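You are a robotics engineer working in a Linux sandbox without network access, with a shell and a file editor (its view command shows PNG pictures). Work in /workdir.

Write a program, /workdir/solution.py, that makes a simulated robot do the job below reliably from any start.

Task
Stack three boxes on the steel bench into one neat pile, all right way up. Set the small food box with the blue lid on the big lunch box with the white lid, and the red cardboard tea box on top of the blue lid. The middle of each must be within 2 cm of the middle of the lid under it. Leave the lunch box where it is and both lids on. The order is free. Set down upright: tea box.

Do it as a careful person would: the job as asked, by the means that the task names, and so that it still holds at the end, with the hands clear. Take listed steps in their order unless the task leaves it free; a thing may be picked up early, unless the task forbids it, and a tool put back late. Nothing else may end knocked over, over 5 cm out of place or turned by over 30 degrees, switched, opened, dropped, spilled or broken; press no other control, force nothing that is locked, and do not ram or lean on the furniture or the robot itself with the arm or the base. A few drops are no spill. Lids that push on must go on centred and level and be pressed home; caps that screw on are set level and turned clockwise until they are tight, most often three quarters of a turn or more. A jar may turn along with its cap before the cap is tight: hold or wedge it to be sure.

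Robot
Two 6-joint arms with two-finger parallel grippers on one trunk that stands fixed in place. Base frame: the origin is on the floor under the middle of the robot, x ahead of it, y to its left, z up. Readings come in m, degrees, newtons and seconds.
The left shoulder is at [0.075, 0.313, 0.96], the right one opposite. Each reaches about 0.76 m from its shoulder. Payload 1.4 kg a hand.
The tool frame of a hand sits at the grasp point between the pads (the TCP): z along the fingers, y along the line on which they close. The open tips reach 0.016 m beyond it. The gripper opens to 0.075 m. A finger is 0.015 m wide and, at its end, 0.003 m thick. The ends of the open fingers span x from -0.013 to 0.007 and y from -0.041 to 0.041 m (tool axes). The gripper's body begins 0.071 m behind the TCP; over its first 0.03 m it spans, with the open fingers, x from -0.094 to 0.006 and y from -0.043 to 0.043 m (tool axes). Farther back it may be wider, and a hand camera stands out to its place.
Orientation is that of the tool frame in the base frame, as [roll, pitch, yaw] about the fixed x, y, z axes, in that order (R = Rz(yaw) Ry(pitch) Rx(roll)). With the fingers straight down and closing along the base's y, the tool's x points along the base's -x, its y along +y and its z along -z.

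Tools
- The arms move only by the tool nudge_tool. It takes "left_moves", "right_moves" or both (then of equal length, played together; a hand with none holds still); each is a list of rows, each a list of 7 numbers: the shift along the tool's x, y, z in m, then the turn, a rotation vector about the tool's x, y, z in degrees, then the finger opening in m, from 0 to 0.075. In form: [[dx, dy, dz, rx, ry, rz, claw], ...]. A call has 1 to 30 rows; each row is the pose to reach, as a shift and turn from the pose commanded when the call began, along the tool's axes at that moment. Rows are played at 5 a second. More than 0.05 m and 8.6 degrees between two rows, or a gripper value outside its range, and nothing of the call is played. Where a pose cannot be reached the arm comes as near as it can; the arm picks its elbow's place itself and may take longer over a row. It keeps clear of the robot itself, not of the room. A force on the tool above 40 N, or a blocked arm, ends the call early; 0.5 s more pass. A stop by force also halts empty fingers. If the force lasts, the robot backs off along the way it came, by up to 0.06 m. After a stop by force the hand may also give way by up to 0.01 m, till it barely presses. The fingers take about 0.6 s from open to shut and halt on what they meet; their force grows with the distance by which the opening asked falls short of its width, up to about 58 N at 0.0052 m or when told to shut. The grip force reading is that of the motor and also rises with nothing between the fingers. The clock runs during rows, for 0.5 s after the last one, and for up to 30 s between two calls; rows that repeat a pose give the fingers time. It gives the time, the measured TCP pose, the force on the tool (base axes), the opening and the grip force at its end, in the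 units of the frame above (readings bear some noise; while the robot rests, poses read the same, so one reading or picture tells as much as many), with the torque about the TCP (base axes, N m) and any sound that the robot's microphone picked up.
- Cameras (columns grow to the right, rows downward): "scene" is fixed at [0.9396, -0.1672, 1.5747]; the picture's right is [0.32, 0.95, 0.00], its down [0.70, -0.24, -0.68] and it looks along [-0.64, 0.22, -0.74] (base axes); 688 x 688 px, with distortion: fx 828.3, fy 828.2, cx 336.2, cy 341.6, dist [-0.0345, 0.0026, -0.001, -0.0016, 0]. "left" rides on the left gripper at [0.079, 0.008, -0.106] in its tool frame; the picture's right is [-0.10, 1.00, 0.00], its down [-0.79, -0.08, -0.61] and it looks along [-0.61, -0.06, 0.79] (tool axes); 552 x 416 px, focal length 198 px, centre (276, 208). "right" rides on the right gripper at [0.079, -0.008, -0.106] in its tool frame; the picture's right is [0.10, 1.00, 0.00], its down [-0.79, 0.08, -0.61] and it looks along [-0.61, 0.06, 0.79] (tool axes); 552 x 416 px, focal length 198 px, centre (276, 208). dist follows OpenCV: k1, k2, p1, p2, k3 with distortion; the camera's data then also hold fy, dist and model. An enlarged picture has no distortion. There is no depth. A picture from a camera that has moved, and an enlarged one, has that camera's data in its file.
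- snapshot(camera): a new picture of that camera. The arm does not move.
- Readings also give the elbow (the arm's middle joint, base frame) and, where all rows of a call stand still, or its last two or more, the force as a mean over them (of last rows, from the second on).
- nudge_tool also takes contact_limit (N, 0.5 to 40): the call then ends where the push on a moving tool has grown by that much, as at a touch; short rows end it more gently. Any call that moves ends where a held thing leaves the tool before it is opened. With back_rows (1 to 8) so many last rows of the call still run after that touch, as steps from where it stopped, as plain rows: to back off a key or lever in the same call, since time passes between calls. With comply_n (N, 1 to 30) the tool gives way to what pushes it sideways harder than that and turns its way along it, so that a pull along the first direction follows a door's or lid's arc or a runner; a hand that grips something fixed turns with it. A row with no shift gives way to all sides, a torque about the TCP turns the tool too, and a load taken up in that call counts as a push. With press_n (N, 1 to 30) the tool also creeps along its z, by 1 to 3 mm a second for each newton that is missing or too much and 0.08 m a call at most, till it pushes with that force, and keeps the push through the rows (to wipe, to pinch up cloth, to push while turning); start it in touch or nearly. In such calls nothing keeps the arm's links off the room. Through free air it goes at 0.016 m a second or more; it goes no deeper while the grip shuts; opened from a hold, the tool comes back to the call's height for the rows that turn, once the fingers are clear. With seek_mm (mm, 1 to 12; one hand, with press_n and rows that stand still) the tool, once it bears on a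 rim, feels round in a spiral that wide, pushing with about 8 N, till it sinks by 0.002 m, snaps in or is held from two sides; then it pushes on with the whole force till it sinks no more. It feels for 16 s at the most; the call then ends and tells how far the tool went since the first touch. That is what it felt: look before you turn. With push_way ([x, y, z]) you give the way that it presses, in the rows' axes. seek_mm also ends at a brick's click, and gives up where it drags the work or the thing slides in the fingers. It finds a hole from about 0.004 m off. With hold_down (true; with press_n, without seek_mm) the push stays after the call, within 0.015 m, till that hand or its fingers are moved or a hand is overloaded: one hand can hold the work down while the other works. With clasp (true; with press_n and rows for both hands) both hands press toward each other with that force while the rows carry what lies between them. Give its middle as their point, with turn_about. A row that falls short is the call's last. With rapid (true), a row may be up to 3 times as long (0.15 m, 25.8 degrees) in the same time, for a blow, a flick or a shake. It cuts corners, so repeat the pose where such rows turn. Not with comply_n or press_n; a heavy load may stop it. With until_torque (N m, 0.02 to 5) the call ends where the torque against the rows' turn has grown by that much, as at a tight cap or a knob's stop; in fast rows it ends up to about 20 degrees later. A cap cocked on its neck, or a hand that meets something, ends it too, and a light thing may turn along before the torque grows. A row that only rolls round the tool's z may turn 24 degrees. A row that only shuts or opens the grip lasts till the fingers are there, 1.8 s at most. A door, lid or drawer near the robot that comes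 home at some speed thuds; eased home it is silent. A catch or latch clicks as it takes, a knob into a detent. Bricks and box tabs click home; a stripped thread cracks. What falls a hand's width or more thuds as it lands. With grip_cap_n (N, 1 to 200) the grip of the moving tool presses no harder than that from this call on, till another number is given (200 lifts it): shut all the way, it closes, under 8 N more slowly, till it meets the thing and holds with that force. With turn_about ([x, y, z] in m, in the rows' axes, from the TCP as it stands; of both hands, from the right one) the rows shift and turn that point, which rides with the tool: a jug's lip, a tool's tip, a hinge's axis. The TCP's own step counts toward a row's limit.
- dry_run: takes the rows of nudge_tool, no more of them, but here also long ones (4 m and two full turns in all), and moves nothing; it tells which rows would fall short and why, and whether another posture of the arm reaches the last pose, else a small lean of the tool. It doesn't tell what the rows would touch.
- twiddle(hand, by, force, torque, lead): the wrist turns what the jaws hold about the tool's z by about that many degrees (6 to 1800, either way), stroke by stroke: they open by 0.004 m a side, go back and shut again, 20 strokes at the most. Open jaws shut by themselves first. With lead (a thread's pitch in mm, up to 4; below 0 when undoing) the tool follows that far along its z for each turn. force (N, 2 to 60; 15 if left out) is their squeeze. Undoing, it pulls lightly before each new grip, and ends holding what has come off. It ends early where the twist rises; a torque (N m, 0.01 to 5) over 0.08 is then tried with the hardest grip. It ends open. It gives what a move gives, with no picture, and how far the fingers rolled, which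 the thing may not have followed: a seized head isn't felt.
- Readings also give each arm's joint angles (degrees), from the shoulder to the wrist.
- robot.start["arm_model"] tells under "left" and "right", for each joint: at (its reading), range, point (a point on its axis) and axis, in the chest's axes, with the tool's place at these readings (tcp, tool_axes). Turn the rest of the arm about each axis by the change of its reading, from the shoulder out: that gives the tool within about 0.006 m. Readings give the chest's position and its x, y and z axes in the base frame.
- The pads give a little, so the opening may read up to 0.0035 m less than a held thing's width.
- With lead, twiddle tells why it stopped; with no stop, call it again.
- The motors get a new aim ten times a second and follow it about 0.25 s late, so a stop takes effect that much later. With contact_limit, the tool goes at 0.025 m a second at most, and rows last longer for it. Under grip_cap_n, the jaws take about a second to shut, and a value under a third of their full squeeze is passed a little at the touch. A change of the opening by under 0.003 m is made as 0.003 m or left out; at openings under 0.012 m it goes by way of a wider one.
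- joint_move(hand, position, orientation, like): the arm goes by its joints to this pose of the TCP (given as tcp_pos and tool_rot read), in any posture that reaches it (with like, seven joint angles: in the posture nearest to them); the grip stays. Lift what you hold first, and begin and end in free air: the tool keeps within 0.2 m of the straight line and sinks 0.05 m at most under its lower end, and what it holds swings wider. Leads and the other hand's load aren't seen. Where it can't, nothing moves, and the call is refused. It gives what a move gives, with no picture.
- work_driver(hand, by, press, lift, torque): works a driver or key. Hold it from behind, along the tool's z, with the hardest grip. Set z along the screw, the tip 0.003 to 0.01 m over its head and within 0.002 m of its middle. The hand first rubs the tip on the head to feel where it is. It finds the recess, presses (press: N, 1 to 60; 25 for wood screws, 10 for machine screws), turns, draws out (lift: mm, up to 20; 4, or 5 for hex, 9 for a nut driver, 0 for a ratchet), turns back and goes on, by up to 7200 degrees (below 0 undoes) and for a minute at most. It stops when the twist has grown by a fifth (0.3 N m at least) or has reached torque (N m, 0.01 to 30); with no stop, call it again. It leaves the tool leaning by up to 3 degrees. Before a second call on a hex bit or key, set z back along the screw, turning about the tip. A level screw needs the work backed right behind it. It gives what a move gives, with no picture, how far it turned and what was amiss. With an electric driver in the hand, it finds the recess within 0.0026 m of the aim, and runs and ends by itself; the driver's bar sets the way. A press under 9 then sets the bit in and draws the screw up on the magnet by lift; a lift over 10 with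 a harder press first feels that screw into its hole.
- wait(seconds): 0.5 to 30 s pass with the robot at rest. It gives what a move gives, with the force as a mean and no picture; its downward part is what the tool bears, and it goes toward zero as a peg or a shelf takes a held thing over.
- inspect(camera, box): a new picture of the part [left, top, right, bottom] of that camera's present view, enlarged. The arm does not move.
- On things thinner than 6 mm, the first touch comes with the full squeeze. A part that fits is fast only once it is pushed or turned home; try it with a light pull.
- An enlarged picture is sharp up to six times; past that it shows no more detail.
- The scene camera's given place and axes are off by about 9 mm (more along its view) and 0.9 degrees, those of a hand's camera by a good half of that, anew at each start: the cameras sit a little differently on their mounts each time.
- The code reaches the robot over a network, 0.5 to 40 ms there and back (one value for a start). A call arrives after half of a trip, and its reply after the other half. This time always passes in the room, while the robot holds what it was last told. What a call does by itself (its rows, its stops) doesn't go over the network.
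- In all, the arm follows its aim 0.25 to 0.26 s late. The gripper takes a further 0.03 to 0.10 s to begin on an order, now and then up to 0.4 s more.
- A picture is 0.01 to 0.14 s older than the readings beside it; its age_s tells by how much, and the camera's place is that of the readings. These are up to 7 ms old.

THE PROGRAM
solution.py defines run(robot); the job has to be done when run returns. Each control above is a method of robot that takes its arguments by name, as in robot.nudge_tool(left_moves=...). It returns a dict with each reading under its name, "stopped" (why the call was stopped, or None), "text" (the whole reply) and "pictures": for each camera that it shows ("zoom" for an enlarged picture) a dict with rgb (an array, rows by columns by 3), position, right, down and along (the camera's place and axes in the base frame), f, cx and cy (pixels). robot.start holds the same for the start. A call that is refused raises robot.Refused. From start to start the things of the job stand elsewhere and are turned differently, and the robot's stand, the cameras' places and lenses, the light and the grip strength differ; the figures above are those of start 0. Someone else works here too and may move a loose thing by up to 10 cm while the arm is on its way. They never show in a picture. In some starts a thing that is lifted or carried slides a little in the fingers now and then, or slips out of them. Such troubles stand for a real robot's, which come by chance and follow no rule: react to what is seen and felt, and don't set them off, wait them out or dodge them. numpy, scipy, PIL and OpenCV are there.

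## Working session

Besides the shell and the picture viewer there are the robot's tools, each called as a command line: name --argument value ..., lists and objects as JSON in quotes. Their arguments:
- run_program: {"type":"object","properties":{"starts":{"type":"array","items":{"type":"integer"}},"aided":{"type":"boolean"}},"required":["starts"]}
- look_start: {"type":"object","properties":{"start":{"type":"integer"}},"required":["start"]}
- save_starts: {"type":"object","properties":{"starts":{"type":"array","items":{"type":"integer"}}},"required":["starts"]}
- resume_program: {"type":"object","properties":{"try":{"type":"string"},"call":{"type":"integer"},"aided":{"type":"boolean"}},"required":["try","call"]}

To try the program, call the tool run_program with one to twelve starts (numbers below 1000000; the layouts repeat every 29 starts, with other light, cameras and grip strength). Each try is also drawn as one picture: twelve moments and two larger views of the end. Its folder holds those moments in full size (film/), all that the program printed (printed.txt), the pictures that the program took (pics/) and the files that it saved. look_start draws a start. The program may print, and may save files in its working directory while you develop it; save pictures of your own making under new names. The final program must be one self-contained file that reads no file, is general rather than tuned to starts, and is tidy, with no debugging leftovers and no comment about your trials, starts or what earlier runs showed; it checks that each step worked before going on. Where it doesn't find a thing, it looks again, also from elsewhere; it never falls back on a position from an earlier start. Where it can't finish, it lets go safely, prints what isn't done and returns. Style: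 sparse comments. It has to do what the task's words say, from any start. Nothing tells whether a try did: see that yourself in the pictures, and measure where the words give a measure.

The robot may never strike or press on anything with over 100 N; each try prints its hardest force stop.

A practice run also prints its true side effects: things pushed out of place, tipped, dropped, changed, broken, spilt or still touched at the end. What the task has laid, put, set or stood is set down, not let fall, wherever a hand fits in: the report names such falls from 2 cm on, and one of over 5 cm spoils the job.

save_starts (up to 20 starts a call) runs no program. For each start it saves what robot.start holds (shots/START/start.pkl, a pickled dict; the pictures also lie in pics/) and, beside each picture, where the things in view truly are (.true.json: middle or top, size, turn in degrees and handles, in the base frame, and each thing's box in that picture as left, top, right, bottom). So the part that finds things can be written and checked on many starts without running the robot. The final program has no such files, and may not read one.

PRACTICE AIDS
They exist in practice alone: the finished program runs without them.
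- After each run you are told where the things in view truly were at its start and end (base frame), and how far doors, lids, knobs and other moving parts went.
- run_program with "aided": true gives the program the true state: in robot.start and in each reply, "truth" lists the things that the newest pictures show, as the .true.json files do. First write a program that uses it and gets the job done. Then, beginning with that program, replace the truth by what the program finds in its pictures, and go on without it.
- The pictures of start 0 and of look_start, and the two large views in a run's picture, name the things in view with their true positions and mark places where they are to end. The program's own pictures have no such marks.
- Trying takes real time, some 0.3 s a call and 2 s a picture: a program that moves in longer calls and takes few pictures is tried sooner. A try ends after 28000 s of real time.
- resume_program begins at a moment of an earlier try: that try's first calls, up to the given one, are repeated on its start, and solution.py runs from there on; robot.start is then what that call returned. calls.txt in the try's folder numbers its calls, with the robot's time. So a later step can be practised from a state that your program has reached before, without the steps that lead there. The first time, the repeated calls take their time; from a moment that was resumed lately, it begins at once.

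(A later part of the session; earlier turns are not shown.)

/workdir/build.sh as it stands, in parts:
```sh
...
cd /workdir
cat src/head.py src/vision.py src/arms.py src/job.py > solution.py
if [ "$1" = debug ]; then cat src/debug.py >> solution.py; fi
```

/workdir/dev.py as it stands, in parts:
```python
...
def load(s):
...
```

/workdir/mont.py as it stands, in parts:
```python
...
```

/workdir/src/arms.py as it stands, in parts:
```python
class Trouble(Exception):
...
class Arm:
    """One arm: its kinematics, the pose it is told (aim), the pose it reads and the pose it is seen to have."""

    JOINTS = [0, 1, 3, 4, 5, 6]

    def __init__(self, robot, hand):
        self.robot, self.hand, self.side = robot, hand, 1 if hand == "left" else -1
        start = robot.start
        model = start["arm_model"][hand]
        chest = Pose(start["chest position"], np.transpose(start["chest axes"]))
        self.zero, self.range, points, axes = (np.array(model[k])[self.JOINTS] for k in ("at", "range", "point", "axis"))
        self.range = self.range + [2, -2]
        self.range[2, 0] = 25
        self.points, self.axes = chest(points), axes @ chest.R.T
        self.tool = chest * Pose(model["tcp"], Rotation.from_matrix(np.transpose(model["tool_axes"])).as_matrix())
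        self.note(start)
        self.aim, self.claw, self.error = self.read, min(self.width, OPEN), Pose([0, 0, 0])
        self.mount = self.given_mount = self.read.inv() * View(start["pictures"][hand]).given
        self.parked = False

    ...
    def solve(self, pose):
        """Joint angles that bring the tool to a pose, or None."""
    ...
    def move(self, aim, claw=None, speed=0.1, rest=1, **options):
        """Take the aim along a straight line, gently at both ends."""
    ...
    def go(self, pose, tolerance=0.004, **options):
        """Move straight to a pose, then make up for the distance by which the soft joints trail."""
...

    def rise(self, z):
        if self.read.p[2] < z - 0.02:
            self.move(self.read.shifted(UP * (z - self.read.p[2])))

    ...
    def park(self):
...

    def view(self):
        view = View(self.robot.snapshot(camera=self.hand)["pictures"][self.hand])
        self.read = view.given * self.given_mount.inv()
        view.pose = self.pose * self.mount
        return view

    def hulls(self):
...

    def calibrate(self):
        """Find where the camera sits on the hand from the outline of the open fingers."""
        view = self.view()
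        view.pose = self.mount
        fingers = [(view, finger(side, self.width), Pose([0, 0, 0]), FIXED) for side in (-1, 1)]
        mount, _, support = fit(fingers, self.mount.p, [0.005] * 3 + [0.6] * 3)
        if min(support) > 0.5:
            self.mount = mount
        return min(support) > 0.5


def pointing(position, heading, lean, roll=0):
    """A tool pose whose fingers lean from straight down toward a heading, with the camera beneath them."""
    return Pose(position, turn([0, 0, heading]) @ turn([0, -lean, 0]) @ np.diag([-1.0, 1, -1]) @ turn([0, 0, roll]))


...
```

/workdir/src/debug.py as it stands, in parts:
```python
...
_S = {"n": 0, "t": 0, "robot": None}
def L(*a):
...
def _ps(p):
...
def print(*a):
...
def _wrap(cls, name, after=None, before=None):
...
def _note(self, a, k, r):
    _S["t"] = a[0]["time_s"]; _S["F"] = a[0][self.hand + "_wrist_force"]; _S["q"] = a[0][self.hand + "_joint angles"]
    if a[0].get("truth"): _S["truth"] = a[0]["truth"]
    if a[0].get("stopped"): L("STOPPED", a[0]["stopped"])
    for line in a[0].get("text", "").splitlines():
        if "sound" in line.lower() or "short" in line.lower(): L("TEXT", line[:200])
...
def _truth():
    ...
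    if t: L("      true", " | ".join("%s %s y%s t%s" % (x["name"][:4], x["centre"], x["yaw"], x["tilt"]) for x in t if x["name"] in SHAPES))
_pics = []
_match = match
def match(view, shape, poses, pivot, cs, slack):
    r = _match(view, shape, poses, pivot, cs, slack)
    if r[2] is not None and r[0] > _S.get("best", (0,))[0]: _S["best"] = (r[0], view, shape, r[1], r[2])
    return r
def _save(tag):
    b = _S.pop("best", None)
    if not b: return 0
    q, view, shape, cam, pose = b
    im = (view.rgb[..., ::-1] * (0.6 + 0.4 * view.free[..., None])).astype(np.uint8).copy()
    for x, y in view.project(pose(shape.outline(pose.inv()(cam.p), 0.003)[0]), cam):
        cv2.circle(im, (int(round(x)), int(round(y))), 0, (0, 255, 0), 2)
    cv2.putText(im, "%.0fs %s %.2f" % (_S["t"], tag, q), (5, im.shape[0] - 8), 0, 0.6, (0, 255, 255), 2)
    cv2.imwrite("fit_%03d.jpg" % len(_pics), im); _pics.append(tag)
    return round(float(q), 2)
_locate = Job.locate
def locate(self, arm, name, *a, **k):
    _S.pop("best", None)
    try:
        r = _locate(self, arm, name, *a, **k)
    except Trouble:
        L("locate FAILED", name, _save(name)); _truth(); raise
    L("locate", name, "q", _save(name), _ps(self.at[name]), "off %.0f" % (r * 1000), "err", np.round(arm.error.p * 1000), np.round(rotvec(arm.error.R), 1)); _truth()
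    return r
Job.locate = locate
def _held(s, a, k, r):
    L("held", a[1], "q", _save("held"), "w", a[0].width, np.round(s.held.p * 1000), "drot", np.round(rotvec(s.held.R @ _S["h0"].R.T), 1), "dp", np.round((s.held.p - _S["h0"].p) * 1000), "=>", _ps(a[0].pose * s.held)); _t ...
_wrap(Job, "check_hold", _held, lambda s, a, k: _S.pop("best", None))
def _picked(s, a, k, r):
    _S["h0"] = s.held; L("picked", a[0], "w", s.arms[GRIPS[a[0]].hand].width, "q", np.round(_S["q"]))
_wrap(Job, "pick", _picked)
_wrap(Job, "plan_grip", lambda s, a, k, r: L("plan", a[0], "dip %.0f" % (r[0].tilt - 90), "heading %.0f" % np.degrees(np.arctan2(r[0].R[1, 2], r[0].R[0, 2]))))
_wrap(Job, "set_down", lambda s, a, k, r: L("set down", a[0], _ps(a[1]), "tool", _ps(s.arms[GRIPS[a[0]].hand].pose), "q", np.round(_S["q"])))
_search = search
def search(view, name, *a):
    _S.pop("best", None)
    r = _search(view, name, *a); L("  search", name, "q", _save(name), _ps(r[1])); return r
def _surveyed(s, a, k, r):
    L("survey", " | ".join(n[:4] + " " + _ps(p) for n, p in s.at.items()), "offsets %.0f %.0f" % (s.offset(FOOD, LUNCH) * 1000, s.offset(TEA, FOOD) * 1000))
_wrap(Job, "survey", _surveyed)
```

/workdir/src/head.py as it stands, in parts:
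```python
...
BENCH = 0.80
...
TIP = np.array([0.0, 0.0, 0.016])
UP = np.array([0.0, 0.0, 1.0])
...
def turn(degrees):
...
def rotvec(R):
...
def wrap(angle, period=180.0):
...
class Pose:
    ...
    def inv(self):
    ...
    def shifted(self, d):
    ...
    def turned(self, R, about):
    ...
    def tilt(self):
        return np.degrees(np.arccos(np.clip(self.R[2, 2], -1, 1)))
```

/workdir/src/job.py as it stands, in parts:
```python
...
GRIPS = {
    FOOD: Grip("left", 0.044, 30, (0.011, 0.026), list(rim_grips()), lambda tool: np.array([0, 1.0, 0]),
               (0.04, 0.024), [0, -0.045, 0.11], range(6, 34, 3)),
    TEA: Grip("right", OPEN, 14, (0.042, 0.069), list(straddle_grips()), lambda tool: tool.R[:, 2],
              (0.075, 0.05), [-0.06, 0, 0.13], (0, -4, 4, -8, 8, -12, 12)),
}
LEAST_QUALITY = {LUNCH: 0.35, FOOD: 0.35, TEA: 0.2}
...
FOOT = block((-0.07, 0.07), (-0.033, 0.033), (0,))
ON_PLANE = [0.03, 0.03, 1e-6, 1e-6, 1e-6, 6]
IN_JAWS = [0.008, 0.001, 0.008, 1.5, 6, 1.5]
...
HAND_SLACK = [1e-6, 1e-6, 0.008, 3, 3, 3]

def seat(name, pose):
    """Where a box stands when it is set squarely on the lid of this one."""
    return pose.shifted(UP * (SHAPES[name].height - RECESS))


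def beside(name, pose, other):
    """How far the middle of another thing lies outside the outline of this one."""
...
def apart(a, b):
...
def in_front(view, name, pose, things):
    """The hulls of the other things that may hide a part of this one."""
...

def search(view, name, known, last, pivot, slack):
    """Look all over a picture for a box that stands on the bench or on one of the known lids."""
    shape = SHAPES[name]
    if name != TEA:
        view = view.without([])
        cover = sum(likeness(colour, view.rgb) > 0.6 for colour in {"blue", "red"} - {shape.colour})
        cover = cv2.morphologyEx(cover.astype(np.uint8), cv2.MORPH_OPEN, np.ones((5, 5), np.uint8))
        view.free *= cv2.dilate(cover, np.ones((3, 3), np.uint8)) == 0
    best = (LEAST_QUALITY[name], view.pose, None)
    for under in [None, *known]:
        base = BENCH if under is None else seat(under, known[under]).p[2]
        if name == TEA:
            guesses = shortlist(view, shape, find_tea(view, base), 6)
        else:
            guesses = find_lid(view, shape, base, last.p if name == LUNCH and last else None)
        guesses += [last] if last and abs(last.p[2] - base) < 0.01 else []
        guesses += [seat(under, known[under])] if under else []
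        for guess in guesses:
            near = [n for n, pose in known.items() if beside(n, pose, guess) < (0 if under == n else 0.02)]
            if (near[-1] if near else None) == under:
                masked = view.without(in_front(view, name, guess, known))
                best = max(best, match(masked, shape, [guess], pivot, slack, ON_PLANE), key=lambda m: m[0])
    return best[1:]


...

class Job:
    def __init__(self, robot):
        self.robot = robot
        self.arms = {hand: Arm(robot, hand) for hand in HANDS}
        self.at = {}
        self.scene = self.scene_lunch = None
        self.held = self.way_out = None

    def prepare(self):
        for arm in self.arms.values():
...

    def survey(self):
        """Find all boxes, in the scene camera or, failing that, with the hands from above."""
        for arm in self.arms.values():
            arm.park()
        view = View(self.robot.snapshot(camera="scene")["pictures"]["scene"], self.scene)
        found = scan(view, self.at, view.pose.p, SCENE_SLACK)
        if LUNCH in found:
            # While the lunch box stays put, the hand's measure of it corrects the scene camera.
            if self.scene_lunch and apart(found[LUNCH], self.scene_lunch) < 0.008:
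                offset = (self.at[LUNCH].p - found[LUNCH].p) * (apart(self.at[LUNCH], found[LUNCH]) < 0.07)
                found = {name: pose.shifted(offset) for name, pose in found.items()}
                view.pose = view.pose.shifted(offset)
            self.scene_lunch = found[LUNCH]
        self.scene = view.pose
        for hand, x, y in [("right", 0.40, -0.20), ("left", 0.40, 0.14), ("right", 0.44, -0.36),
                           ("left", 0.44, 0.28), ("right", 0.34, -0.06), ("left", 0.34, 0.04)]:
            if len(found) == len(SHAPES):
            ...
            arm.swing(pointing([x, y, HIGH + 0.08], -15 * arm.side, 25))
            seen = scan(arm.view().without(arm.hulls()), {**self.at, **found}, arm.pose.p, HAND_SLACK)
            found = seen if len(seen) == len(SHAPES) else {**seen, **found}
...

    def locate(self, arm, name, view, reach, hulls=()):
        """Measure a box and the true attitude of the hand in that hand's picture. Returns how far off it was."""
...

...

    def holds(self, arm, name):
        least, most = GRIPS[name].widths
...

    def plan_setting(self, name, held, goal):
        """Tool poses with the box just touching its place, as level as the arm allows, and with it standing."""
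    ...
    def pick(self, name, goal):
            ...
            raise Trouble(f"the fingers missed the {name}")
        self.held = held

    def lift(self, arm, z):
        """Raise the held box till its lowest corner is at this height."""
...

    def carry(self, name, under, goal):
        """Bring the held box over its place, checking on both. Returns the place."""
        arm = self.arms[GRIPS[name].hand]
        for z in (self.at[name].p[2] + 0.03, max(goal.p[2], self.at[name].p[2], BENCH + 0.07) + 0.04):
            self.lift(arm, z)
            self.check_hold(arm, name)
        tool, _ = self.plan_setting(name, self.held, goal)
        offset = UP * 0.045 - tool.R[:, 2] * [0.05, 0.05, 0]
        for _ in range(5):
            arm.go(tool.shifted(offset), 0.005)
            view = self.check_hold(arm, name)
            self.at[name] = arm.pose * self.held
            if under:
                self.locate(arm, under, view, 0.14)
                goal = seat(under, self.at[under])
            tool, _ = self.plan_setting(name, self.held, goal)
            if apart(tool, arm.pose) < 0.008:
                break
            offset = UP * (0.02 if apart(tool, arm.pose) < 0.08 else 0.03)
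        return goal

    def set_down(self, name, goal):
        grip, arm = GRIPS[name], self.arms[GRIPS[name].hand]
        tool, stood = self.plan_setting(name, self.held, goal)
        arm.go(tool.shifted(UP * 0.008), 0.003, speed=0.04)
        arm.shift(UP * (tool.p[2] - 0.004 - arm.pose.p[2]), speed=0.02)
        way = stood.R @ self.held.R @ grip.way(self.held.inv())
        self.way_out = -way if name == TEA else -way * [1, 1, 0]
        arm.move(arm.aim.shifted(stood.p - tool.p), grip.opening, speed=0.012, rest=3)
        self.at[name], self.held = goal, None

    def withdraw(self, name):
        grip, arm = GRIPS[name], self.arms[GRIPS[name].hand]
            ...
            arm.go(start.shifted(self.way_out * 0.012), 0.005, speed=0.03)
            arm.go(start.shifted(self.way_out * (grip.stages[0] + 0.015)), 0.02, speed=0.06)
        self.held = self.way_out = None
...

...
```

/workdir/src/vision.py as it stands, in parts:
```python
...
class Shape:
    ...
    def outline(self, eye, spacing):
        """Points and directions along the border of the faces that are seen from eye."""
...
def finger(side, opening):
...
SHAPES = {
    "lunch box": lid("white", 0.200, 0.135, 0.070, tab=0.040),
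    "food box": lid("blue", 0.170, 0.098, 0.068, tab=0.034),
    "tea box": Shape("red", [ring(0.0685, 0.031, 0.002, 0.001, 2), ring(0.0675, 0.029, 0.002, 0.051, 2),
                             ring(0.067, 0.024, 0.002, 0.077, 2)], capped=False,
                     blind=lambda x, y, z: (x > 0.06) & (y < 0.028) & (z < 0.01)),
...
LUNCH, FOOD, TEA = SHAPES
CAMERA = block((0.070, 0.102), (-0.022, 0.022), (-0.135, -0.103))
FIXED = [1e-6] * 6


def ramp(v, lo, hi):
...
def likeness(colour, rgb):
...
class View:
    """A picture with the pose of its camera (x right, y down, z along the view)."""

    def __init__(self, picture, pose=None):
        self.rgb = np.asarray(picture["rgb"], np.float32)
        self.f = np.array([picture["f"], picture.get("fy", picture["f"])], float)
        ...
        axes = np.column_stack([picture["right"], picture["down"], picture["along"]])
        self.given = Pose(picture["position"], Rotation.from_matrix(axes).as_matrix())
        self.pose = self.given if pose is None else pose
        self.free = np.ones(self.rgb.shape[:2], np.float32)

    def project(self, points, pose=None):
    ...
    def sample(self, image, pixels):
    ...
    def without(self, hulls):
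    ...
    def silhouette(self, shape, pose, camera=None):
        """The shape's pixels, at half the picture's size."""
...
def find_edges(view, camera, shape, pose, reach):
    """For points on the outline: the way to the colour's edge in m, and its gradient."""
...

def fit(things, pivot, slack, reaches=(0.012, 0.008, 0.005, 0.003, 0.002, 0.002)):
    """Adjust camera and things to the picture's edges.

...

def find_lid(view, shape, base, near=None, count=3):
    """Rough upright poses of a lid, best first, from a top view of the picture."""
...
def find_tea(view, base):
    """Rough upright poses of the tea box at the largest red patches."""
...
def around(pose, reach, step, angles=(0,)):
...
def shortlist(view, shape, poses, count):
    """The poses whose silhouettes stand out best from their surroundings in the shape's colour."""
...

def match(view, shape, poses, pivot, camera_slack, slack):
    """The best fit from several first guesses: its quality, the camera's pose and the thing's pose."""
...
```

View /workdir/runs/012_start0/film.png

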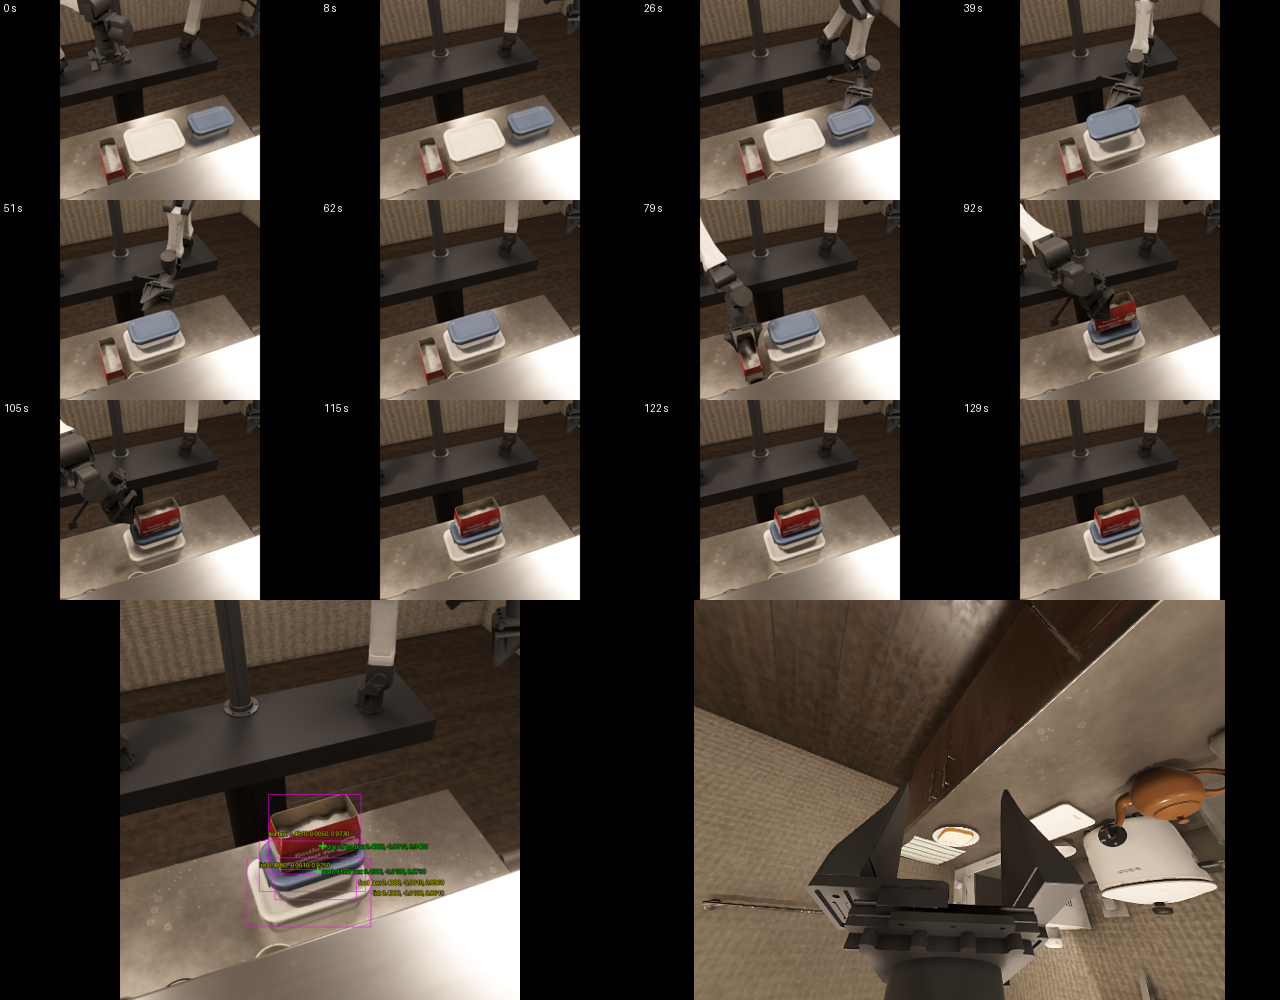

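```bash
cd /workdir; ls runs/012_start0/fit_*.jpg | wc -l; python mont.py v/a.jpg 4 480 $(ls runs/012_start0/fit_*.jpg | sed -n 4,19p);  python mont.py v/b.jpg 4 480 $(ls runs/012_start0/fit_*.jpg | sed -n 20,35p)
```

```text
43
```

View /workdir/v/a.jpg

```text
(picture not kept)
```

View /workdir/v/b.jpg

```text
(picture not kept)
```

```bash
cd /workdir; cat dev.py t4.py; cat runs/012_start0/printed.txt; ls runs/012_start0/pics | head -20; python - <<'E'
import pickle
s=pickle.load(open('/workdir/shots/0/start.pkl','rb'))
print(s.keys())
E
```

```text
import json,pickle,os,glob,time
exec(open('/workdir/src/head.py').read()+''.join(open('/workdir/src/%s.py'%n).read() for n in('vision','arms','job')))
from mont import mont
np.set_printoptions(precision=4,suppress=True,linewidth=170)
STARTS=[s for s in range(200) if os.path.exists(f'/workdir/shots/{s}/start.pkl')]
def load(s):
    st=pickle.load(open(f'/workdir/shots/{s}/start.pkl','rb'));tr={}
    for c in('scene','left','right'):
        for t in json.load(open(f'/workdir/shots/{s}/pics/000_{c}.true.json'))['things']:
            if t['name'] in('food box','lunch box','tea box'): tr[t['name'].split()[0]]=Pose.upright(*t['centre'][:2],0.8,t['yaw'])
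    return st,tr
def pic(path):
    d={k:(np.array(v) if isinstance(v,list) else v) for k,v in json.load(open(path[:-4]+'.json')).items()}
    d['rgb']=cv2.imread(path)[...,::-1];return d
def draw(view,cam,things,k=2,crop=True):
    im=cv2.resize(view.rgb[...,::-1].astype(np.uint8),None,fx=k,fy=k,interpolation=cv2.INTER_CUBIC);U=[]
    for sh,p in things:
        u=(view.project(p(sh.outline(p.inv()(cam.p),0.003)[0]),cam)+0.5)*k-0.5;U.append(u)
        for x,y in u: cv2.circle(im,(int(round(x)),int(round(y))),1,(0,255,0),-1)
    if crop:
        U=np.vstack(U);c=(U.min(0)+U.max(0))/2;h=(U.max(0)-U.min(0)).max()/2+15*k
        im=cv2.getRectSubPix(im,(int(2*h),int(2*h)),tuple(map(float,c)))
    return im
from dev import *
import sys
class R: pass
t=time.time()
for s in STARTS[int(sys.argv[1])::int(sys.argv[2])]:
    st,tr=load(s);v=View(st['pictures']['scene']);o=[]
    f=scan(v,{},v.pose.p,SCENE_SLACK)
    for n,k in(('lunch',LUNCH),('food',FOOD),('tea',TEA)):
        p=f.get(k)
        o.append('none' if p is None else 'e%s y%.1f'%(np.round((p.p-tr[n].p)*1000),wrap(p.yaw-tr[n].yaw)))
    r=R();r.start=st;j=Job(r);j.at={LUNCH:tr['lunch'],FOOD:tr['food'],TEA:tr['tea']}
    g=seat(LUNCH,tr['lunch'])
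    try:
        tool,held=j.plan_grip(FOOD,g);a,_=j.plan_setting(FOOD,held,g);o.append('dip %.0f hd %.0f set %.0f'%(tool.tilt-90,np.degrees(np.arctan2(tool.R[1,2],tool.R[0,2])),a.tilt-90))
        j.at[FOOD]=g;g=seat(FOOD,g)
        tool,held=j.plan_grip(TEA,g);a,_=j.plan_setting(TEA,held,g);o.append('lean %.0f set %.0f room %.0f'%(180-tool.tilt,180-a.tilt,1000*clearance(j.at[TEA]*tool,OPEN,{n:p for n,p in j.at.items() if n!=TEA})))
    except Trouble as e: o.append(str(e))
    print(s,' | '.join(o))
print(time.time()-t)
Trying again: the hand can't get at the tea box.
Trying again: the tea box is not where it was.
Not done: the left arm can't reach.
000_left.json
000_left.png
000_right.json
000_right.png
000_scene.json
000_scene.png
004_right.json
004_right.png
008_left.json
008_left.png
010_scene.json
010_scene.png
014_left.json
014_left.png
018_left.json
018_left.png
021_left.json
021_left.png
029_left.json
029_left.png
dict_keys(['stopped', 'text', 'time_s', 'left_tcp_pos', 'left_tool_rot', 'left_wrist_force', 'left_ft_torque', 'left_width', 'left_finger_force', 'left_joint angles', 'left_elbow', 'right_tcp_pos', 'right_tool_rot', 'right_wrist_force', 'right_ft_torque', 'right_width', 'right_finger_force', 'right_joint angles', 'right_elbow', 'chest position', 'chest axes', 'pictures', 'arm_model'])
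```

```bash
cd /workdir; python - <<'E'
s=open('src/vision.py').read()
a=s.index('def fit(things'); b=s.index('def find_lid(')
s=s[:a]+'''class Body:
    """A pose that a fit may adjust, about a pivot and within a slack in x, y, z (m) and about them (degrees).

    Pose, pivot, slack and the likeliest pose are given in the frame of the body that carries this one.
    """

    def __init__(self, pose, slack=FIXED, carrier=None, pivot=None, likeliest=None):
        self.local, self.carrier, self.likeliest = pose, carrier, likeliest or pose
        self.slack = np.array(slack) * np.repeat([1, np.pi / 180], 3)
        self.pivot = np.zeros(3) if pivot is None else self.likeliest.inv()(pivot)
        self.chain = [self] + (carrier.chain if carrier else [])

    @property
    def frame(self):
        return self.carrier.pose if self.carrier else ORIGIN

    @property
    def pose(self):
        return self.frame * self.local

    def strain(self):
        shift = self.local(self.pivot) - self.likeliest(self.pivot)
        return np.append(shift, np.radians(rotvec(self.local.R @ self.likeliest.R.T))) / self.slack

    def sway(self, points, ways):
        """How far points that ride on this body go along their ways for each slack's worth of change."""
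        R = self.frame.R
        return np.hstack([ways @ R, np.cross(points - self.pose(self.pivot), ways) @ R]) * self.slack

    def adjust(self, step):
        step = step * self.slack
        self.local = self.local.turned(turn(np.degrees(step[3:])), self.local(self.pivot)).shifted(step[:3])


def fit(sights, reaches=(0.012, 0.008, 0.005, 0.003, 0.002, 0.002)):
    """Adjust cameras and things to the pictures' edges; a sight is (view, camera, shape, thing).

    Returns, for each sight, the share of the outline that met an edge.
    """
    bodies = list(dict.fromkeys(body for _, camera, _, thing in sights for body in camera.chain + thing.chain))
    for reach in reaches:
        rows, gaps, weights, spans = [], [], [], []
        for view, camera, shape, thing in sights:
            points, ways, gap, weight, seen = find_edges(view, camera.pose, shape, thing.pose, reach)
            rows.append(np.hstack([((b in thing.chain) - (b in camera.chain)) * b.sway(points, ways) for b in bodies]))
            gaps.append(gap), weights.append(weight), spans.append(seen)
        J, gap, weight = np.vstack(rows), np.concatenate(gaps), np.concatenate(weights)
        strain = np.concatenate([body.strain() for body in bodies])
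        step = np.zeros(len(strain))
        for tolerance in reach * np.array([1.0, 0.6, 0.4, 0.3, 0.25, 0.25]):
            w = weight / (1 + ((gap - J @ step) / tolerance) ** 2) ** 2 / max(0.0015, reach / 3) ** 2
            step = np.linalg.solve(J.T @ (J * w[:, None]) + np.eye(len(step)), J.T @ (w * gap) - strain)
        for body, part in zip(bodies, step.reshape(-1, 6)):
            body.adjust(part)
    return [(w * np.exp(-(g / 0.0025) ** 4)).sum() / (s.sum() + 15) for g, w, s in zip(gaps, weights, spans)]


'''+s[b:]
a=s.index('def match(')
s=s[:a]+'''def match(view, shape, poses):
    """The best fit from several upright first guesses: its quality, the camera's pose and the thing's pose."""
    like = ramp(likeness(shape.colour, view.rgb), 0.1, 0.5)[::2, ::2]
    best = (0.0, view.pose, None)
    for guess in poses:
        camera, thing = view.camera(), Body(guess, ON_PLANE)
        support, = fit([(view, camera, shape, thing)])
        inside = view.silhouette(shape, thing.pose, camera.pose) * view.free[::2, ::2]
        quality = support * ramp((like * inside).sum() / (inside.sum() + 30), 0.2, 0.6)
        if quality > best[0]:
            best = (quality, camera.pose, thing.pose)
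    return best
'''
s=s.replace('''FIXED = [1e-6] * 6
''','''FIXED = [1e-6] * 6
ON_PLANE = [0.03, 0.03, 1e-6, 1e-6, 1e-6, 8]
''')
s=s.replace('''    def __init__(self, picture, pose=None):
        self.rgb''','''    def __init__(self, picture):
        self.rgb''')
s=s.replace('''        self.given = Pose(picture["position"], Rotation.from_matrix(axes).as_matrix())
        self.pose = self.given if pose is None else pose
        self.free = np.ones(self.rgb.shape[:2], np.float32)
''','''        self.pose = Pose(picture["position"], Rotation.from_matrix(axes).as_matrix())
        self.slack, self.pivot = FIXED, None
        self.free = np.ones(self.rgb.shape[:2], np.float32)

    def camera(self):
        return Body(self.pose, self.slack, pivot=self.pivot)
''')
open('src/vision.py','w').write(s)

s=open('src/head.py').read()
s=s.replace('''        return np.degrees(np.arccos(np.clip(self.R[2, 2], -1, 1)))
''','''        return np.degrees(np.arccos(np.clip(self.R[2, 2], -1, 1)))


ORIGIN = Pose([0, 0, 0])
''')
open('src/head.py','w').write(s)

s=open('src/arms.py').read()
s=s.replace('View(start["pictures"][hand]).given','View(start["pictures"][hand]).pose')
s=s.replace('Pose([0, 0, 0])','ORIGIN')
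s=s.replace('''        self.read = view.given * self.given_mount.inv()
        view.pose = self.pose * self.mount
''','''        self.read = view.pose * self.given_mount.inv()
        view.pose, view.slack, view.pivot = self.pose * self.mount, self.SLACK, self.pose.p
''')
s=s.replace('''    JOINTS = [0, 1, 3, 4, 5, 6]
''','''    JOINTS = [0, 1, 3, 4, 5, 6]
    SLACK = [1e-6, 1e-6, 0.006, 3, 3, 3]
''')
a=s.index('        view = self.view()\n        view.pose = self.mount'); b=s.index('def pointing')
s=s[:a]+'''        view, camera = self.view(), Body(self.mount, [0.005] * 3 + [0.6] * 3)
        clear = min(fit([(view, camera, finger(side, self.width), Body(ORIGIN)) for side in (-1, 1)])) > 0.5
        if clear:
            self.mount = camera.pose
        return clear


'''+s[b:]
s=s.replace('''    def rise(self, z):''','''    def lower(self, z):
        """Sink in small steps toward a height at which something should bear the hand, till it stops following."""
        stalls = 0
        while self.pose.p[2] > z - 0.008 and stalls < 2:
            before = self.pose.p[2]
            self.shift(-UP * np.clip(before - z - 0.006, 0.004, 0.02), speed=0.02)
            stalled = before - self.pose.p[2] < 0.0015
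            stalls += stalled * (1 if before < z + 0.012 else 0.3)

    def rise(self, z):''')
open('src/arms.py','w').write(s)

s=open('src/job.py').read()
a=s.index('ON_PLANE = '); b=s.index('def seat(')
s=s[:a]+'''IN_JAWS = [0.008, 0.0015, 0.008, 2.5, 8, 2.5]


'''+s[b:]
a=s.index('def search('); b=s.index('class Job:')
s=s[:a]+'''def best_of(*matches):
    return max(matches, key=lambda m: m[0])


def track(view, name, things, reach):
    """Look for a box within some reach of where it is expected."""
    shape, guess = SHAPES[name], things[name]
    view = view.without(in_front(view, name, guess, things))
    best = match(view, shape, around(guess, 0.012, 0.012))
    if best[0] < 1.8 * LEAST_QUALITY[name]:
        guesses = around(guess, reach, 0.02, (0,) if reach < 0.06 else range(-45, 46, 15))
        best = best_of(best, match(view, shape, shortlist(view, shape, guesses, 60 if name == LUNCH else 20)))
    return best


def search(view, name, lids, last):
    """Look all over a picture for a box that stands on the bench or on one of the given lids."""
    shape = SHAPES[name]
    if name != TEA:
        view = view.without([])
        cover = sum(likeness(colour, view.rgb) > 0.6 for colour in {"blue", "red"} - {shape.colour})
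        cover = cv2.morphologyEx(cover.astype(np.uint8), cv2.MORPH_OPEN, np.ones((5, 5), np.uint8))
        view.free *= cv2.dilate(cover, np.ones((3, 3), np.uint8)) == 0
    best = (0.0, view.pose, None)
    for under in [None, *lids]:
        base = BENCH if under is None else seat(under, lids[under]).p[2]
        if name == TEA:
            guesses = shortlist(view, shape, find_tea(view, base), 6)
        else:
            guesses = find_lid(view, shape, base, last.p if name == LUNCH and last else None)
        for guess in guesses + ([seat(under, lids[under])] if under else []):
            near = [n for n, pose in lids.items() if beside(n, pose, guess) < (0 if under == n else 0.02)]
            if (near[-1] if near else None) == under:
                best = best_of(best, match(view.without(in_front(view, name, guess, lids)), shape, [guess]))
    return best


def scan(view, expected):
    """The boxes that a picture shows; the view's pose is corrected by them."""
    found, steady = {}, copy.copy(view)
    for k, name in enumerate(SHAPES):
        things = {**expected, **found}
        steady.slack = FIXED if found or view.pivot is None else view.slack
        best = track(steady, name, things, 0.04) if name in expected else (0.0, view.pose, None)
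        if best[0] < 1.3 * LEAST_QUALITY[name]:
            lids = {n: things[n] for n in list(SHAPES)[:k] if n in things}
            best = best_of((1.25 * best[0], *best[1:]), search(steady, name, lids, expected.get(name)))
        if best[0] > LEAST_QUALITY[name]:
            _, steady.pose, found[name] = best
    if found:
        camera = Body(steady.pose, view.slack, pivot=view.pivot, likeliest=view.pose)
        bodies = {name: Body(pose, ON_PLANE) for name, pose in found.items()}
        fit([(steady.without(in_front(steady, name, found[name], found)), camera, SHAPES[name], body)
             for name, body in bodies.items()], reaches=(0.004, 0.003, 0.002, 0.002))
        view.pose, found = camera.pose, {name: body.pose for name, body in bodies.items()}
    return found


'''+s[b:]
a=s.index('    def survey('); b=s.index('        for hand, x, y in [("right", 0.40')
s=s[:a]+'''    def scene_view(self):
        view = View(self.robot.snapshot(camera="scene")["pictures"]["scene"])
        view.slack = [0.009, 0.009, 0.012, 0.9, 0.9, 0.9]
        if self.scene:
            view.pose, view.slack = self.scene, [0.003, 0.003, 0.003, 0.2, 0.2, 0.2]
        return view

    def survey(self):
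        """Find all boxes, in the scene camera or, failing that, with the hands from above."""
        for arm in self.arms.values():
            arm.park()
        view = self.scene_view()
        found = scan(view, self.at)
        self.scene = self.scene or view.pose
'''+s[b:]
s=s.replace("self.scene = self.scene_lunch = None","self.scene = None")
s=s.replace("seen = scan(arm.view().without(arm.hulls()), {**self.at, **found}, arm.pose.p, HAND_SLACK)","seen = scan(arm.view().without(arm.hulls()), {**self.at, **found})")
a=s.index('    def locate('); b=s.index('    def holds(')
s=s[:a]+'''    def locate(self, arm, name, view, reach):
        """Measure a box and the true attitude of the hand in that hand's picture. Returns how far off it was."""
        guess = self.at[name]
        quality, camera, pose = track(view.without(arm.hulls()), name, self.at, reach)
        if quality < LEAST_QUALITY[name]:
            raise Trouble(f"the {name} is not where it was")
        arm.error = arm.read.inv() * camera * arm.mount.inv()
        self.at[name] = pose
        return apart(pose, guess) + 0.002 * abs(wrap(pose.yaw - guess.yaw))

    def check_hold(self, arm, name, under=None):
        """Measure how a box sits in the jaws and, if a lid is named, how it stands to that lid."""
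        close, far = arm.view(), self.scene_view()
        if not self.holds(arm, name):
            raise Trouble(f"the {name} left the fingers")
        self.at[name] = arm.pose * self.held
        if under:
            self.locate(arm, under, close, 0.14)
            close.pose, self.at[name] = arm.pose * arm.mount, arm.pose * self.held
            far.slack = FIXED
            quality, _, pose = track(far.without(arm.hulls()), under, self.at, 0.05)
            if quality > 0.8 * LEAST_QUALITY[under]:
                self.scene = far.pose = far.pose.shifted(self.at[under].p - pose.p)
        views = [close.without(arm.hulls()[-2 if name == TEA else 0:]), far.without(arm.hulls())]
        lids = [view.without(arm.hulls() + in_front(view, under, self.at[under], self.at))
                for view in (close, far) if under]
        results = []
        for dx, dz, angle in [(0, 0, 0), (0.012, 0, 0), (-0.012, 0, 0), (0, 0.012, 0), (0, 0, 12), (0, 0, -12)]:
            hand = Body(arm.pose, arm.SLACK if under else FIXED, likeliest=Pose(arm.read.p, arm.pose.R))
            guess = Pose([dx, 0, dz], turn([0, angle, 0])) * self.held
            box = Body(guess, IN_JAWS, hand, TIP / 2, likeliest=self.gripped)
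            cameras = [Body(arm.mount, FIXED, hand), Body(far.pose, [0.01, 0.01, 0.003, 0.1, 0.1, 0.1])]
            lid = Body(self.at[under or name], ON_PLANE)
            support = fit([(view, camera, SHAPES[name], box) for view, camera in zip(views, cameras)]
                          + [(view, camera, SHAPES[under], lid) for view, camera in zip(lids, cameras)])
            results.append((sum(support), max(support[:2]), hand.pose, box.local, lid.pose, cameras[1].pose))
        _, quality, hand, held, lid, scene = best_of(*results)
        if quality > LEAST_QUALITY[name]:
            arm.error, self.held = arm.read.inv() * hand, held
            if under:
                self.at[under], self.scene = lid, scene
        self.at[name] = arm.pose * self.held

'''+s[b:]
s=s.replace("        self.held = held\n\n    def lift","        self.held = self.gripped = held\n\n    def lift")
s=s.replace("self.held = self.way_out = None\n\n    def prepare","self.held = self.gripped = self.way_out = None\n\n    def prepare")
a=s.index('    def carry('); b=s.index('    def withdraw(')
s=s[:a]+'''    def carry(self, name, under, goal):
        """Bring the held box over its place, checking on both. Returns the place."""
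        arm = self.arms[GRIPS[name].hand]
        clear = max(goal.p[2], self.at[name].p[2], BENCH + 0.07) + 0.035
        self.lift(arm, self.at[name].p[2] + 0.025)
        self.check_hold(arm, name)
        self.lift(arm, clear)
        tool, _ = self.plan_setting(name, self.held, goal)
        offset = UP * 0.04 - tool.R[:, 2] * [0.05, 0.05, 0]
        for _ in range(6):
            arm.go(tool.shifted(offset), 0.004)
            self.check_hold(arm, name, under)
            goal = seat(under, self.at[under]) if under else goal
            tool, _ = self.plan_setting(name, self.held, goal)
            if apart(tool, arm.pose) < 0.006 and np.linalg.norm(rotvec(tool.R @ arm.pose.R.T)) < 4:
                break
            offset = UP * (0.022 if apart(tool, arm.pose) < 0.08 else 0.035)
        return goal

    def set_down(self, name, goal):
        grip, arm = GRIPS[name], self.arms[GRIPS[name].hand]
        tool, stood = self.plan_setting(name, self.held, goal)
        arm.shift((tool.p - arm.pose.p) * [1, 1, 0] - UP * 0.005, speed=0.02)
        arm.lower(tool.p[2])
        way = stood.R @ self.held.R @ grip.way(self.held.inv())
        self.way_out = -way if name == TEA else -way * [1, 1, 0]
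        drop = np.clip(arm.pose.p[2] - stood.p[2], 0, tool.p[2] - stood.p[2])
        arm.move(arm.aim.shifted(-UP * drop), grip.opening, speed=0.012, rest=3)
        self.at[name], self.held = goal, None

'''+s[b:]
s=s.replace("arm.go(start.shifted(self.way_out * (grip.stages[0] + 0.015)), 0.02, speed=0.06)","arm.go(start.shifted(self.way_out * (grip.stages[0] + 0.015) + UP * 0.015), 0.02, speed=0.06)")
open('src/job.py','w').write(s)

s=open('src/debug.py').read()
a=s.index('_pics = []')
s=s[:a]+'''_pics = []
_fit = fit
def fit(sights, *a, **k):
    r = _fit(sights, *a, **k)
    score = sum(r) + 10 * len(r)
    if score > _S.get("best", (0,))[0]: _S["best"] = (score, r, [(v, c.pose, sh, t.pose) for v, c, sh, t in sights])
    return r
def _save(tag):
    b = _S.pop("best", None)
    if not b: return 0
    ims = {}
    for view, cam, shape, pose in b[2]:
        im, U = ims.setdefault(id(view.rgb), (view.rgb[..., ::-1].astype(np.uint8).copy(), []))
        u = view.project(pose(shape.outline(pose.inv()(cam.p), 0.004)[0]), cam); U.append(u)
        for (x, y), f in zip(u, view.sample(view.free, u[None])[0] if len(u) else []):
            cv2.circle(im, (int(round(x)), int(round(y))), 0, (0, 255, 0) if f > .9 else (255, 0, 255), 2)
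    for im, U in ims.values():
        U = np.clip(np.vstack(U + [np.zeros((0, 2))]), 0, im.shape[1::-1])
        if len(U):
            c, h = (U.min(0) + U.max(0)) / 2, min((U.max(0) - U.min(0)).max() / 2 + 30, 250)
            im = cv2.resize(cv2.getRectSubPix(im, (int(2 * h), int(2 * h)), tuple(map(float, c))), (360, 360))
        cv2.putText(im, "%.0fs %s %s" % (_S["t"], tag[:4], np.round(b[1], 2)), (5, im.shape[0] - 8), 0, 0.5, (0, 255, 255), 1)
        cv2.imwrite("fit_%03d.jpg" % len(_pics), im); _pics.append(tag)
    return "%s #%d" % (np.round(b[1], 2), len(_pics) - 1)
import pickle
_shots = []
def _dump(job, tag, **k):
    state = dict(at=job.at, scene=job.scene, held=job.held, gripped=job.gripped,
                 arms={h: dict(read=a.read, error=a.error, mount=a.mount, width=a.width, claw=a.claw) for h, a in job.arms.items()}, t=_S["t"], **k)
    def plain(x):
        if isinstance(x, Pose): return ("pose", x.p.tolist(), x.R.tolist())
        if isinstance(x, dict): return {n: plain(v) for n, v in x.items()}
        return x
    _shots.append([tag, plain(state), _S["shots"]]); pickle.dump((_shots, _S["truths"]), open("states.pkl", "wb"))
_S["shots"] = 0; _S["truths"] = []
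class _Spy:
    def __init__(self, r): self.r = r
    def __getattr__(self, n): return getattr(self.r, n)
    def snapshot(self, **k):
        r = self.r.snapshot(**k); _S["shots"] += 1
        t = [x for x in r.get("truth") or [] if x["name"] in SHAPES]
        _S["truths"].append(t)
        if t: _S["truth"] = t; _S.setdefault("T", {}).update({x["name"]: x for x in t})
        return r
_run = run
def run(robot):
    try: _run(_Spy(robot))
    finally: pickle.dump((_shots, _S["truths"]), open("states.pkl", "wb"))
def _rel(job, name, under):
    T = _S.get("T", {})
    if name not in T or under not in T: return ""
    h = {FOOD: .030, LUNCH: .031, TEA: .039}
    est = job.at[name](UP * h[name]) - job.at[under](UP * h[under])
    return "RELERR %s tilt %.0f/%d" % (np.round((est - np.subtract(T[name]["centre"], T[under]["centre"])) * 1000), job.at[name].tilt, T[name]["tilt"])
_locate = Job.locate
def locate(self, arm, name, *a, **k):
    _S.pop("best", None)
    try:
        r = _locate(self, arm, name, *a, **k)
    except Trouble:
        L("locate FAILED", name, _save(name)); _truth(); raise
    L("locate", name, "q", _save(name), _ps(self.at[name]), "off %.0f" % (r * 1000), "err", np.round((arm.pose.p - arm.read.p) * 1000), np.round(rotvec(arm.error.R), 1)); _truth()
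    return r
Job.locate = locate
def _held(s, a, k, r):
    d = s.held * s.gripped.inv()
    L("held", a[1], "q", _save("held"), "w", a[0].width, "drot", np.round(rotvec(d.R), 1), "dp", np.round((d(TIP / 2) - TIP / 2) * 1000), "=>", _ps(a[0].pose * s.held), "dz %.0f" % ((a[0].pose.p - a[0].read.p)[2] * 1000), _rel(s, a[1], a[2]) if len(a) > 2 and a[2] else ""); _truth()
_wrap(Job, "check_hold", _held, lambda s, a, k: (_S.pop("best", None), _dump(s, "hold", args=a[1:])))
_wrap(Job, "pick", lambda s, a, k, r: L("picked", a[0], "w", s.arms[GRIPS[a[0]].hand].width, "q", np.round(_S["q"])))
_wrap(Job, "plan_grip", lambda s, a, k, r: L("plan", a[0], "dip %.0f" % (r[0].tilt - 90), "heading %.0f" % np.degrees(np.arctan2(r[0].R[1, 2], r[0].R[0, 2]))))
_wrap(Job, "set_down", lambda s, a, k, r: L("set down", a[0], _ps(a[1]), "tool", _ps(s.arms[GRIPS[a[0]].hand].pose), "q", np.round(_S["q"])))
_wrap(Arm, "shift", lambda s, a, k, r: L("    shift", np.round(a[0] * 1000), "->", np.round(s.pose.p * 1000, 1), "lag", np.round((s.aim.p - s.read.p) * 1000), "F", _S["F"]))
_wrap(Arm, "lower", None, lambda s, a, k: L("  lower to %.4f" % a[0]))
_scan = scan
def scan(view, *a):
    _S.pop("best", None)
    r = _scan(view, *a); L("  scan", list(r), "q", _save("scan")); return r
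_search = search
def search(view, name, *a):
    r = _search(view, name, *a); L("    search", name, "q %.2f" % r[0], _ps(r[2])); return r
_track = track
def track(view, name, *a):
    r = _track(view, name, *a); L("    track", name, "q %.2f" % r[0], _ps(r[2])); return r
def _surveyed(s, a, k, r):
    L("survey", " | ".join(n[:4] + " " + _ps(p) for n, p in s.at.items()), "offsets %.0f %.0f" % (s.offset(FOOD, LUNCH) * 1000, s.offset(TEA, FOOD) * 1000), _rel(s, FOOD, LUNCH), _rel(s, TEA, FOOD)); _truth()
_wrap(Job, "survey", _surveyed, lambda s, a, k: _dump(s, "survey"))
'''
s=s.replace('''    if a[0].get("truth"): _S["truth"] = a[0]["truth"]\n''','')
open('src/debug.py','w').write(s)
E
sed -i 's/f=scan(v,{},v.pose.p,SCENE_SLACK)/v.slack=[0.009,0.009,0.012,.9,.9,.9];f=scan(v,{})/' t4.py; ./build.sh debug; python t4.py 0 8
```

```text
0 e[ -9. -17.  -0.] y0.6 | e[-11. -17.  -0.] y0.6 | e[-10. -18.   0.] y1.5 | dip 16 hd 60 set 6 | lean 42 set 42 room 6
8 e[  1. -15.  -0.] y0.3 | e[ -1. -13.  -0.] y0.6 | e[  2. -17.  -0.] y0.9 | dip 12 hd 52 set 6 | lean 50 set 50 room 36
16 e[-18. -13.  -0.] y0.9 | e[-21. -13.   0.] y1.7 | e[-14. -11.  -0.] y1.1 | dip 16 hd 60 set 6 | lean 50 set 50 room 36
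25 e[13.  8.  0.] y0.8 | e[ 8. 10. -0.] y1.2 | e[18.  8. -0.] y1.3 | dip 12 hd 52 set 6 | lean 50 set 50 room 36
34 e[ 6.  1. -0.] y0.0 | e[ 6.  2. -0.] y0.0 | e[ 4.  2. -0.] y-0.6 | dip 16 hd 52 set 6 | lean 50 set 50 room 30
13.825207948684692
```

run_program --starts '[0,1,2,3]' --aided true

```text
start 0: the program ran to its end; ended at 348 s after 304 calls; force stops 0; side effects: none; picture: runs/013_start0/film.png
truly, at the start (base frame, m): food box middle [0.48, 0.22, 0.83], turned -90.0 degrees; lid middle [0.49, -0.01, 0.861], turned -90.0 degrees; tea box middle [0.509, -0.169, 0.839], turned 0.0 degrees; lid middle [0.48, 0.22, 0.859], turned -90.0 degrees; lunch box middle [0.49, -0.01, 0.831], turned -90.0 degrees; mug middle [0.65, -0.125, 0.847], turned -70.0 degrees
truly, at the end (base frame, m): food box middle [0.492, -0.003, 0.896], turned -97.0 degrees; lid middle [0.502, -0.002, 0.861], turned -88.0 degrees; tea box middle [0.49, -0.051, 0.972], turned 83.0 degrees; lid middle [0.492, -0.003, 0.925], turned -97.0 degrees
truly, parts that move: top bench unit drawer slides from 0 (shut) to 605 (open) mm: 0 at the start, 0 to 0 on the way, 0 at the end; second bench unit drawer slides from 0 (shut) to 605 (open) mm: 0 at the start, 0 to 0 on the way, 0 at the end; kettle switch turns from 0 (shut) to 14 (open) degrees: 0 at the start, 0 to 0 on the way, 0 at the end; toaster browning dial turns from 0 (shut) to 250 (open) degrees: 100 at the start, 100 to 100 on the way, 100 at the end; toaster lever slides from 0 (shut) to 76 (open) mm: -0 at the start, -0 to -0 on the way, -0 at the end; kettle lid turns from 0 (shut) to 82 (open) degrees: -0 at the start, -0 to -0 on the way, -0 at the end
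Trying again: the right arm was stopped (it fell short).
Trying again: the right arm was stopped (it fell short).
Trying again: the hand can't get at the tea box.
Trying again: the hand can't get at the tea box.
Trying again: the hand can't get at the tea box.
Not done: too many attempts failed.

start 1: the program ran to its end; ended at 7 s after 7 calls; force stops 0; side effects: none; picture: runs/013_start1/film.png
truly, at the start (base frame, m): food box middle [0.48, 0.22, 0.83], turned -90.0 degrees; lid middle [0.49, -0.01, 0.861], turned -90.0 degrees; tea box middle [0.478, -0.315, 0.839], turned 0.0 degrees; lid middle [0.48, 0.22, 0.859], turned -90.0 degrees; lunch box middle [0.49, -0.01, 0.831], turned -90.0 degrees; mug middle [0.65, -0.125, 0.847], turned -70.0 degrees
truly, at the end (base frame, m): food box middle [0.48, 0.22, 0.83], turned -90.0 degrees; lid middle [0.49, -0.01, 0.861], turned -90.0 degrees; tea box middle [0.478, -0.315, 0.839], turned 0.0 degrees; lid middle [0.48, 0.22, 0.859], turned -90.0 degrees; lunch box middle [0.49, -0.01, 0.831], turned -90.0 degrees; sponge middle [0.67, 0.315, 0.816]; teaspoon middle [0.69, 0.13, 0.807], turned -10.0 degrees; mug middle [0.71, -0.01, 0.847], turned -120.0 degrees; dish brush middle [0.74, 0.23, 0.82], turned 0.0 degrees; mug middle [0.65, -0.125, 0.847], turned -70.0 degrees
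truly, parts that move: toaster cancel button slides from 0 (shut) to 2 (open) mm: -0 at the start, -0 to -0 on the way, -0 at the end; toaster browning dial turns from 0 (shut) to 250 (open) degrees: 100 at the start, 100 to 100 on the way, 100 at the end
Not done: the left arm can't reach.

start 2: the program ran to its end; ended at 7 s after 7 calls; force stops 0; side effects: none; picture: runs/013_start2/film.png
truly, at the start (base frame, m): food box middle [0.43, 0.22, 0.83], turned -90.0 degrees; lid middle [0.44, -0.01, 0.861], turned -90.0 degrees; tea box middle [0.407, -0.264, 0.839], turned 0.0 degrees; lid middle [0.43, 0.22, 0.859], turned -90.0 degrees; lunch box middle [0.44, -0.01, 0.831], turned -90.0 degrees; mug middle [0.6, -0.125, 0.847], turned -70.0 degrees; tumbler middle [0.6, -0.25, 0.846], turned -90.0 degrees; handleless tea cup middle [0.585, -0.335, 0.839], turned -90.0 degrees
truly, at the end (base frame, m): food box middle [0.43, 0.22, 0.83], turned -90.0 degrees; lid middle [0.44, -0.01, 0.861], turned -90.0 degrees; tea box middle [0.407, -0.264, 0.839], turned 0.0 degrees; lid middle [0.43, 0.22, 0.859], turned -90.0 degrees; lunch box middle [0.44, -0.01, 0.831], turned -90.0 degrees; sponge middle [0.62, 0.315, 0.816]; teaspoon middle [0.64, 0.13, 0.807], turned -10.0 degrees; mug middle [0.66, -0.01, 0.847], turned -120.0 degrees; dish brush middle [0.69, 0.23, 0.82], turned 0.0 degrees; mug middle [0.6, -0.125, 0.847], turned -70.0 degrees; kettle switch middle [0.763, 0.042, 0.838], turned to 0.0 degrees (shut 0.0, open 14.0); teapot lid middle [0.62, -0.458, 0.903], turned 80.0 degrees; top bench unit drawer middle [0.597, -0.022, 0.688], slid to 0.0 (shut 0.0, open 0.605)
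truly, parts that move: toaster cancel button slides from 0 (shut) to 2 (open) mm: -0 at the start, -0 to -0 on the way, -0 at the end; toaster browning dial turns from 0 (shut) to 250 (open) degrees: 100 at the start, 100 to 100 on the way, 100 at the end; toaster lever slides from 0 (shut) to 76 (open) mm: -0 at the start, -0 to -0 on the way, -0 at the end; top bench unit drawer slides from 0 (shut) to 605 (open) mm: 0 at the start, 0 to 0 on the way, 0 at the end; kettle switch turns from 0 (shut) to 14 (open) degrees: 0 at the start, 0 to 0 on the way, 0 at the end
Not done: the left arm can't reach.

start 3: the program ran to its end; ended at 6 s after 5 calls; force stops 0; side effects: none; picture: runs/013_start3/film.png
truly, at the start (base frame, m): food box middle [0.48, 0.22, 0.83], turned -90.0 degrees; lid middle [0.49, -0.01, 0.861], turned -90.0 degrees; tea box middle [0.47, -0.247, 0.839], turned 0.0 degrees; lid middle [0.48, 0.22, 0.859], turned -90.0 degrees; handleless tea cup middle [0.635, -0.335, 0.839], turned -90.0 degrees; lunch box middle [0.49, -0.01, 0.831], turned -90.0 degrees; tumbler middle [0.65, -0.25, 0.846], turned -90.0 degrees; mug middle [0.65, -0.125, 0.847], turned -70.0 degrees; teapot lid middle [0.67, -0.458, 0.903], turned 80.0 degrees; teapot middle [0.67, -0.46, 0.847], turned 80.0 degrees
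truly, at the end (base frame, m): food box middle [0.48, 0.22, 0.83], turned -90.0 degrees; lid middle [0.49, -0.01, 0.861], turned -90.0 degrees; tea box middle [0.47, -0.247, 0.839], turned 0.0 degrees; lid middle [0.48, 0.22, 0.859], turned -90.0 degrees; lunch box middle [0.49, -0.01, 0.831], turned -90.0 degrees; mug middle [0.65, -0.125, 0.847], turned -70.0 degrees; tumbler middle [0.65, -0.25, 0.846], turned -90.0 degrees; handleless tea cup middle [0.635, -0.335, 0.839], turned -90.0 degrees; toaster cancel button middle [0.75, -0.18, 0.838], slid to -0.0 (shut 0.0, open 0.002); teapot lid middle [0.67, -0.458, 0.903], turned 80.0 degrees; mug middle [0.71, -0.01, 0.847], turned -120.0 degrees; teapot middle [0.67, -0.46, 0.847], turned 80.0 degrees
truly, parts that move: toaster cancel button slides from 0 (shut) to 2 (open) mm: -0 at the start, -0 to -0 on the way, -0 at the end
Not done: the right arm can't reach.
```

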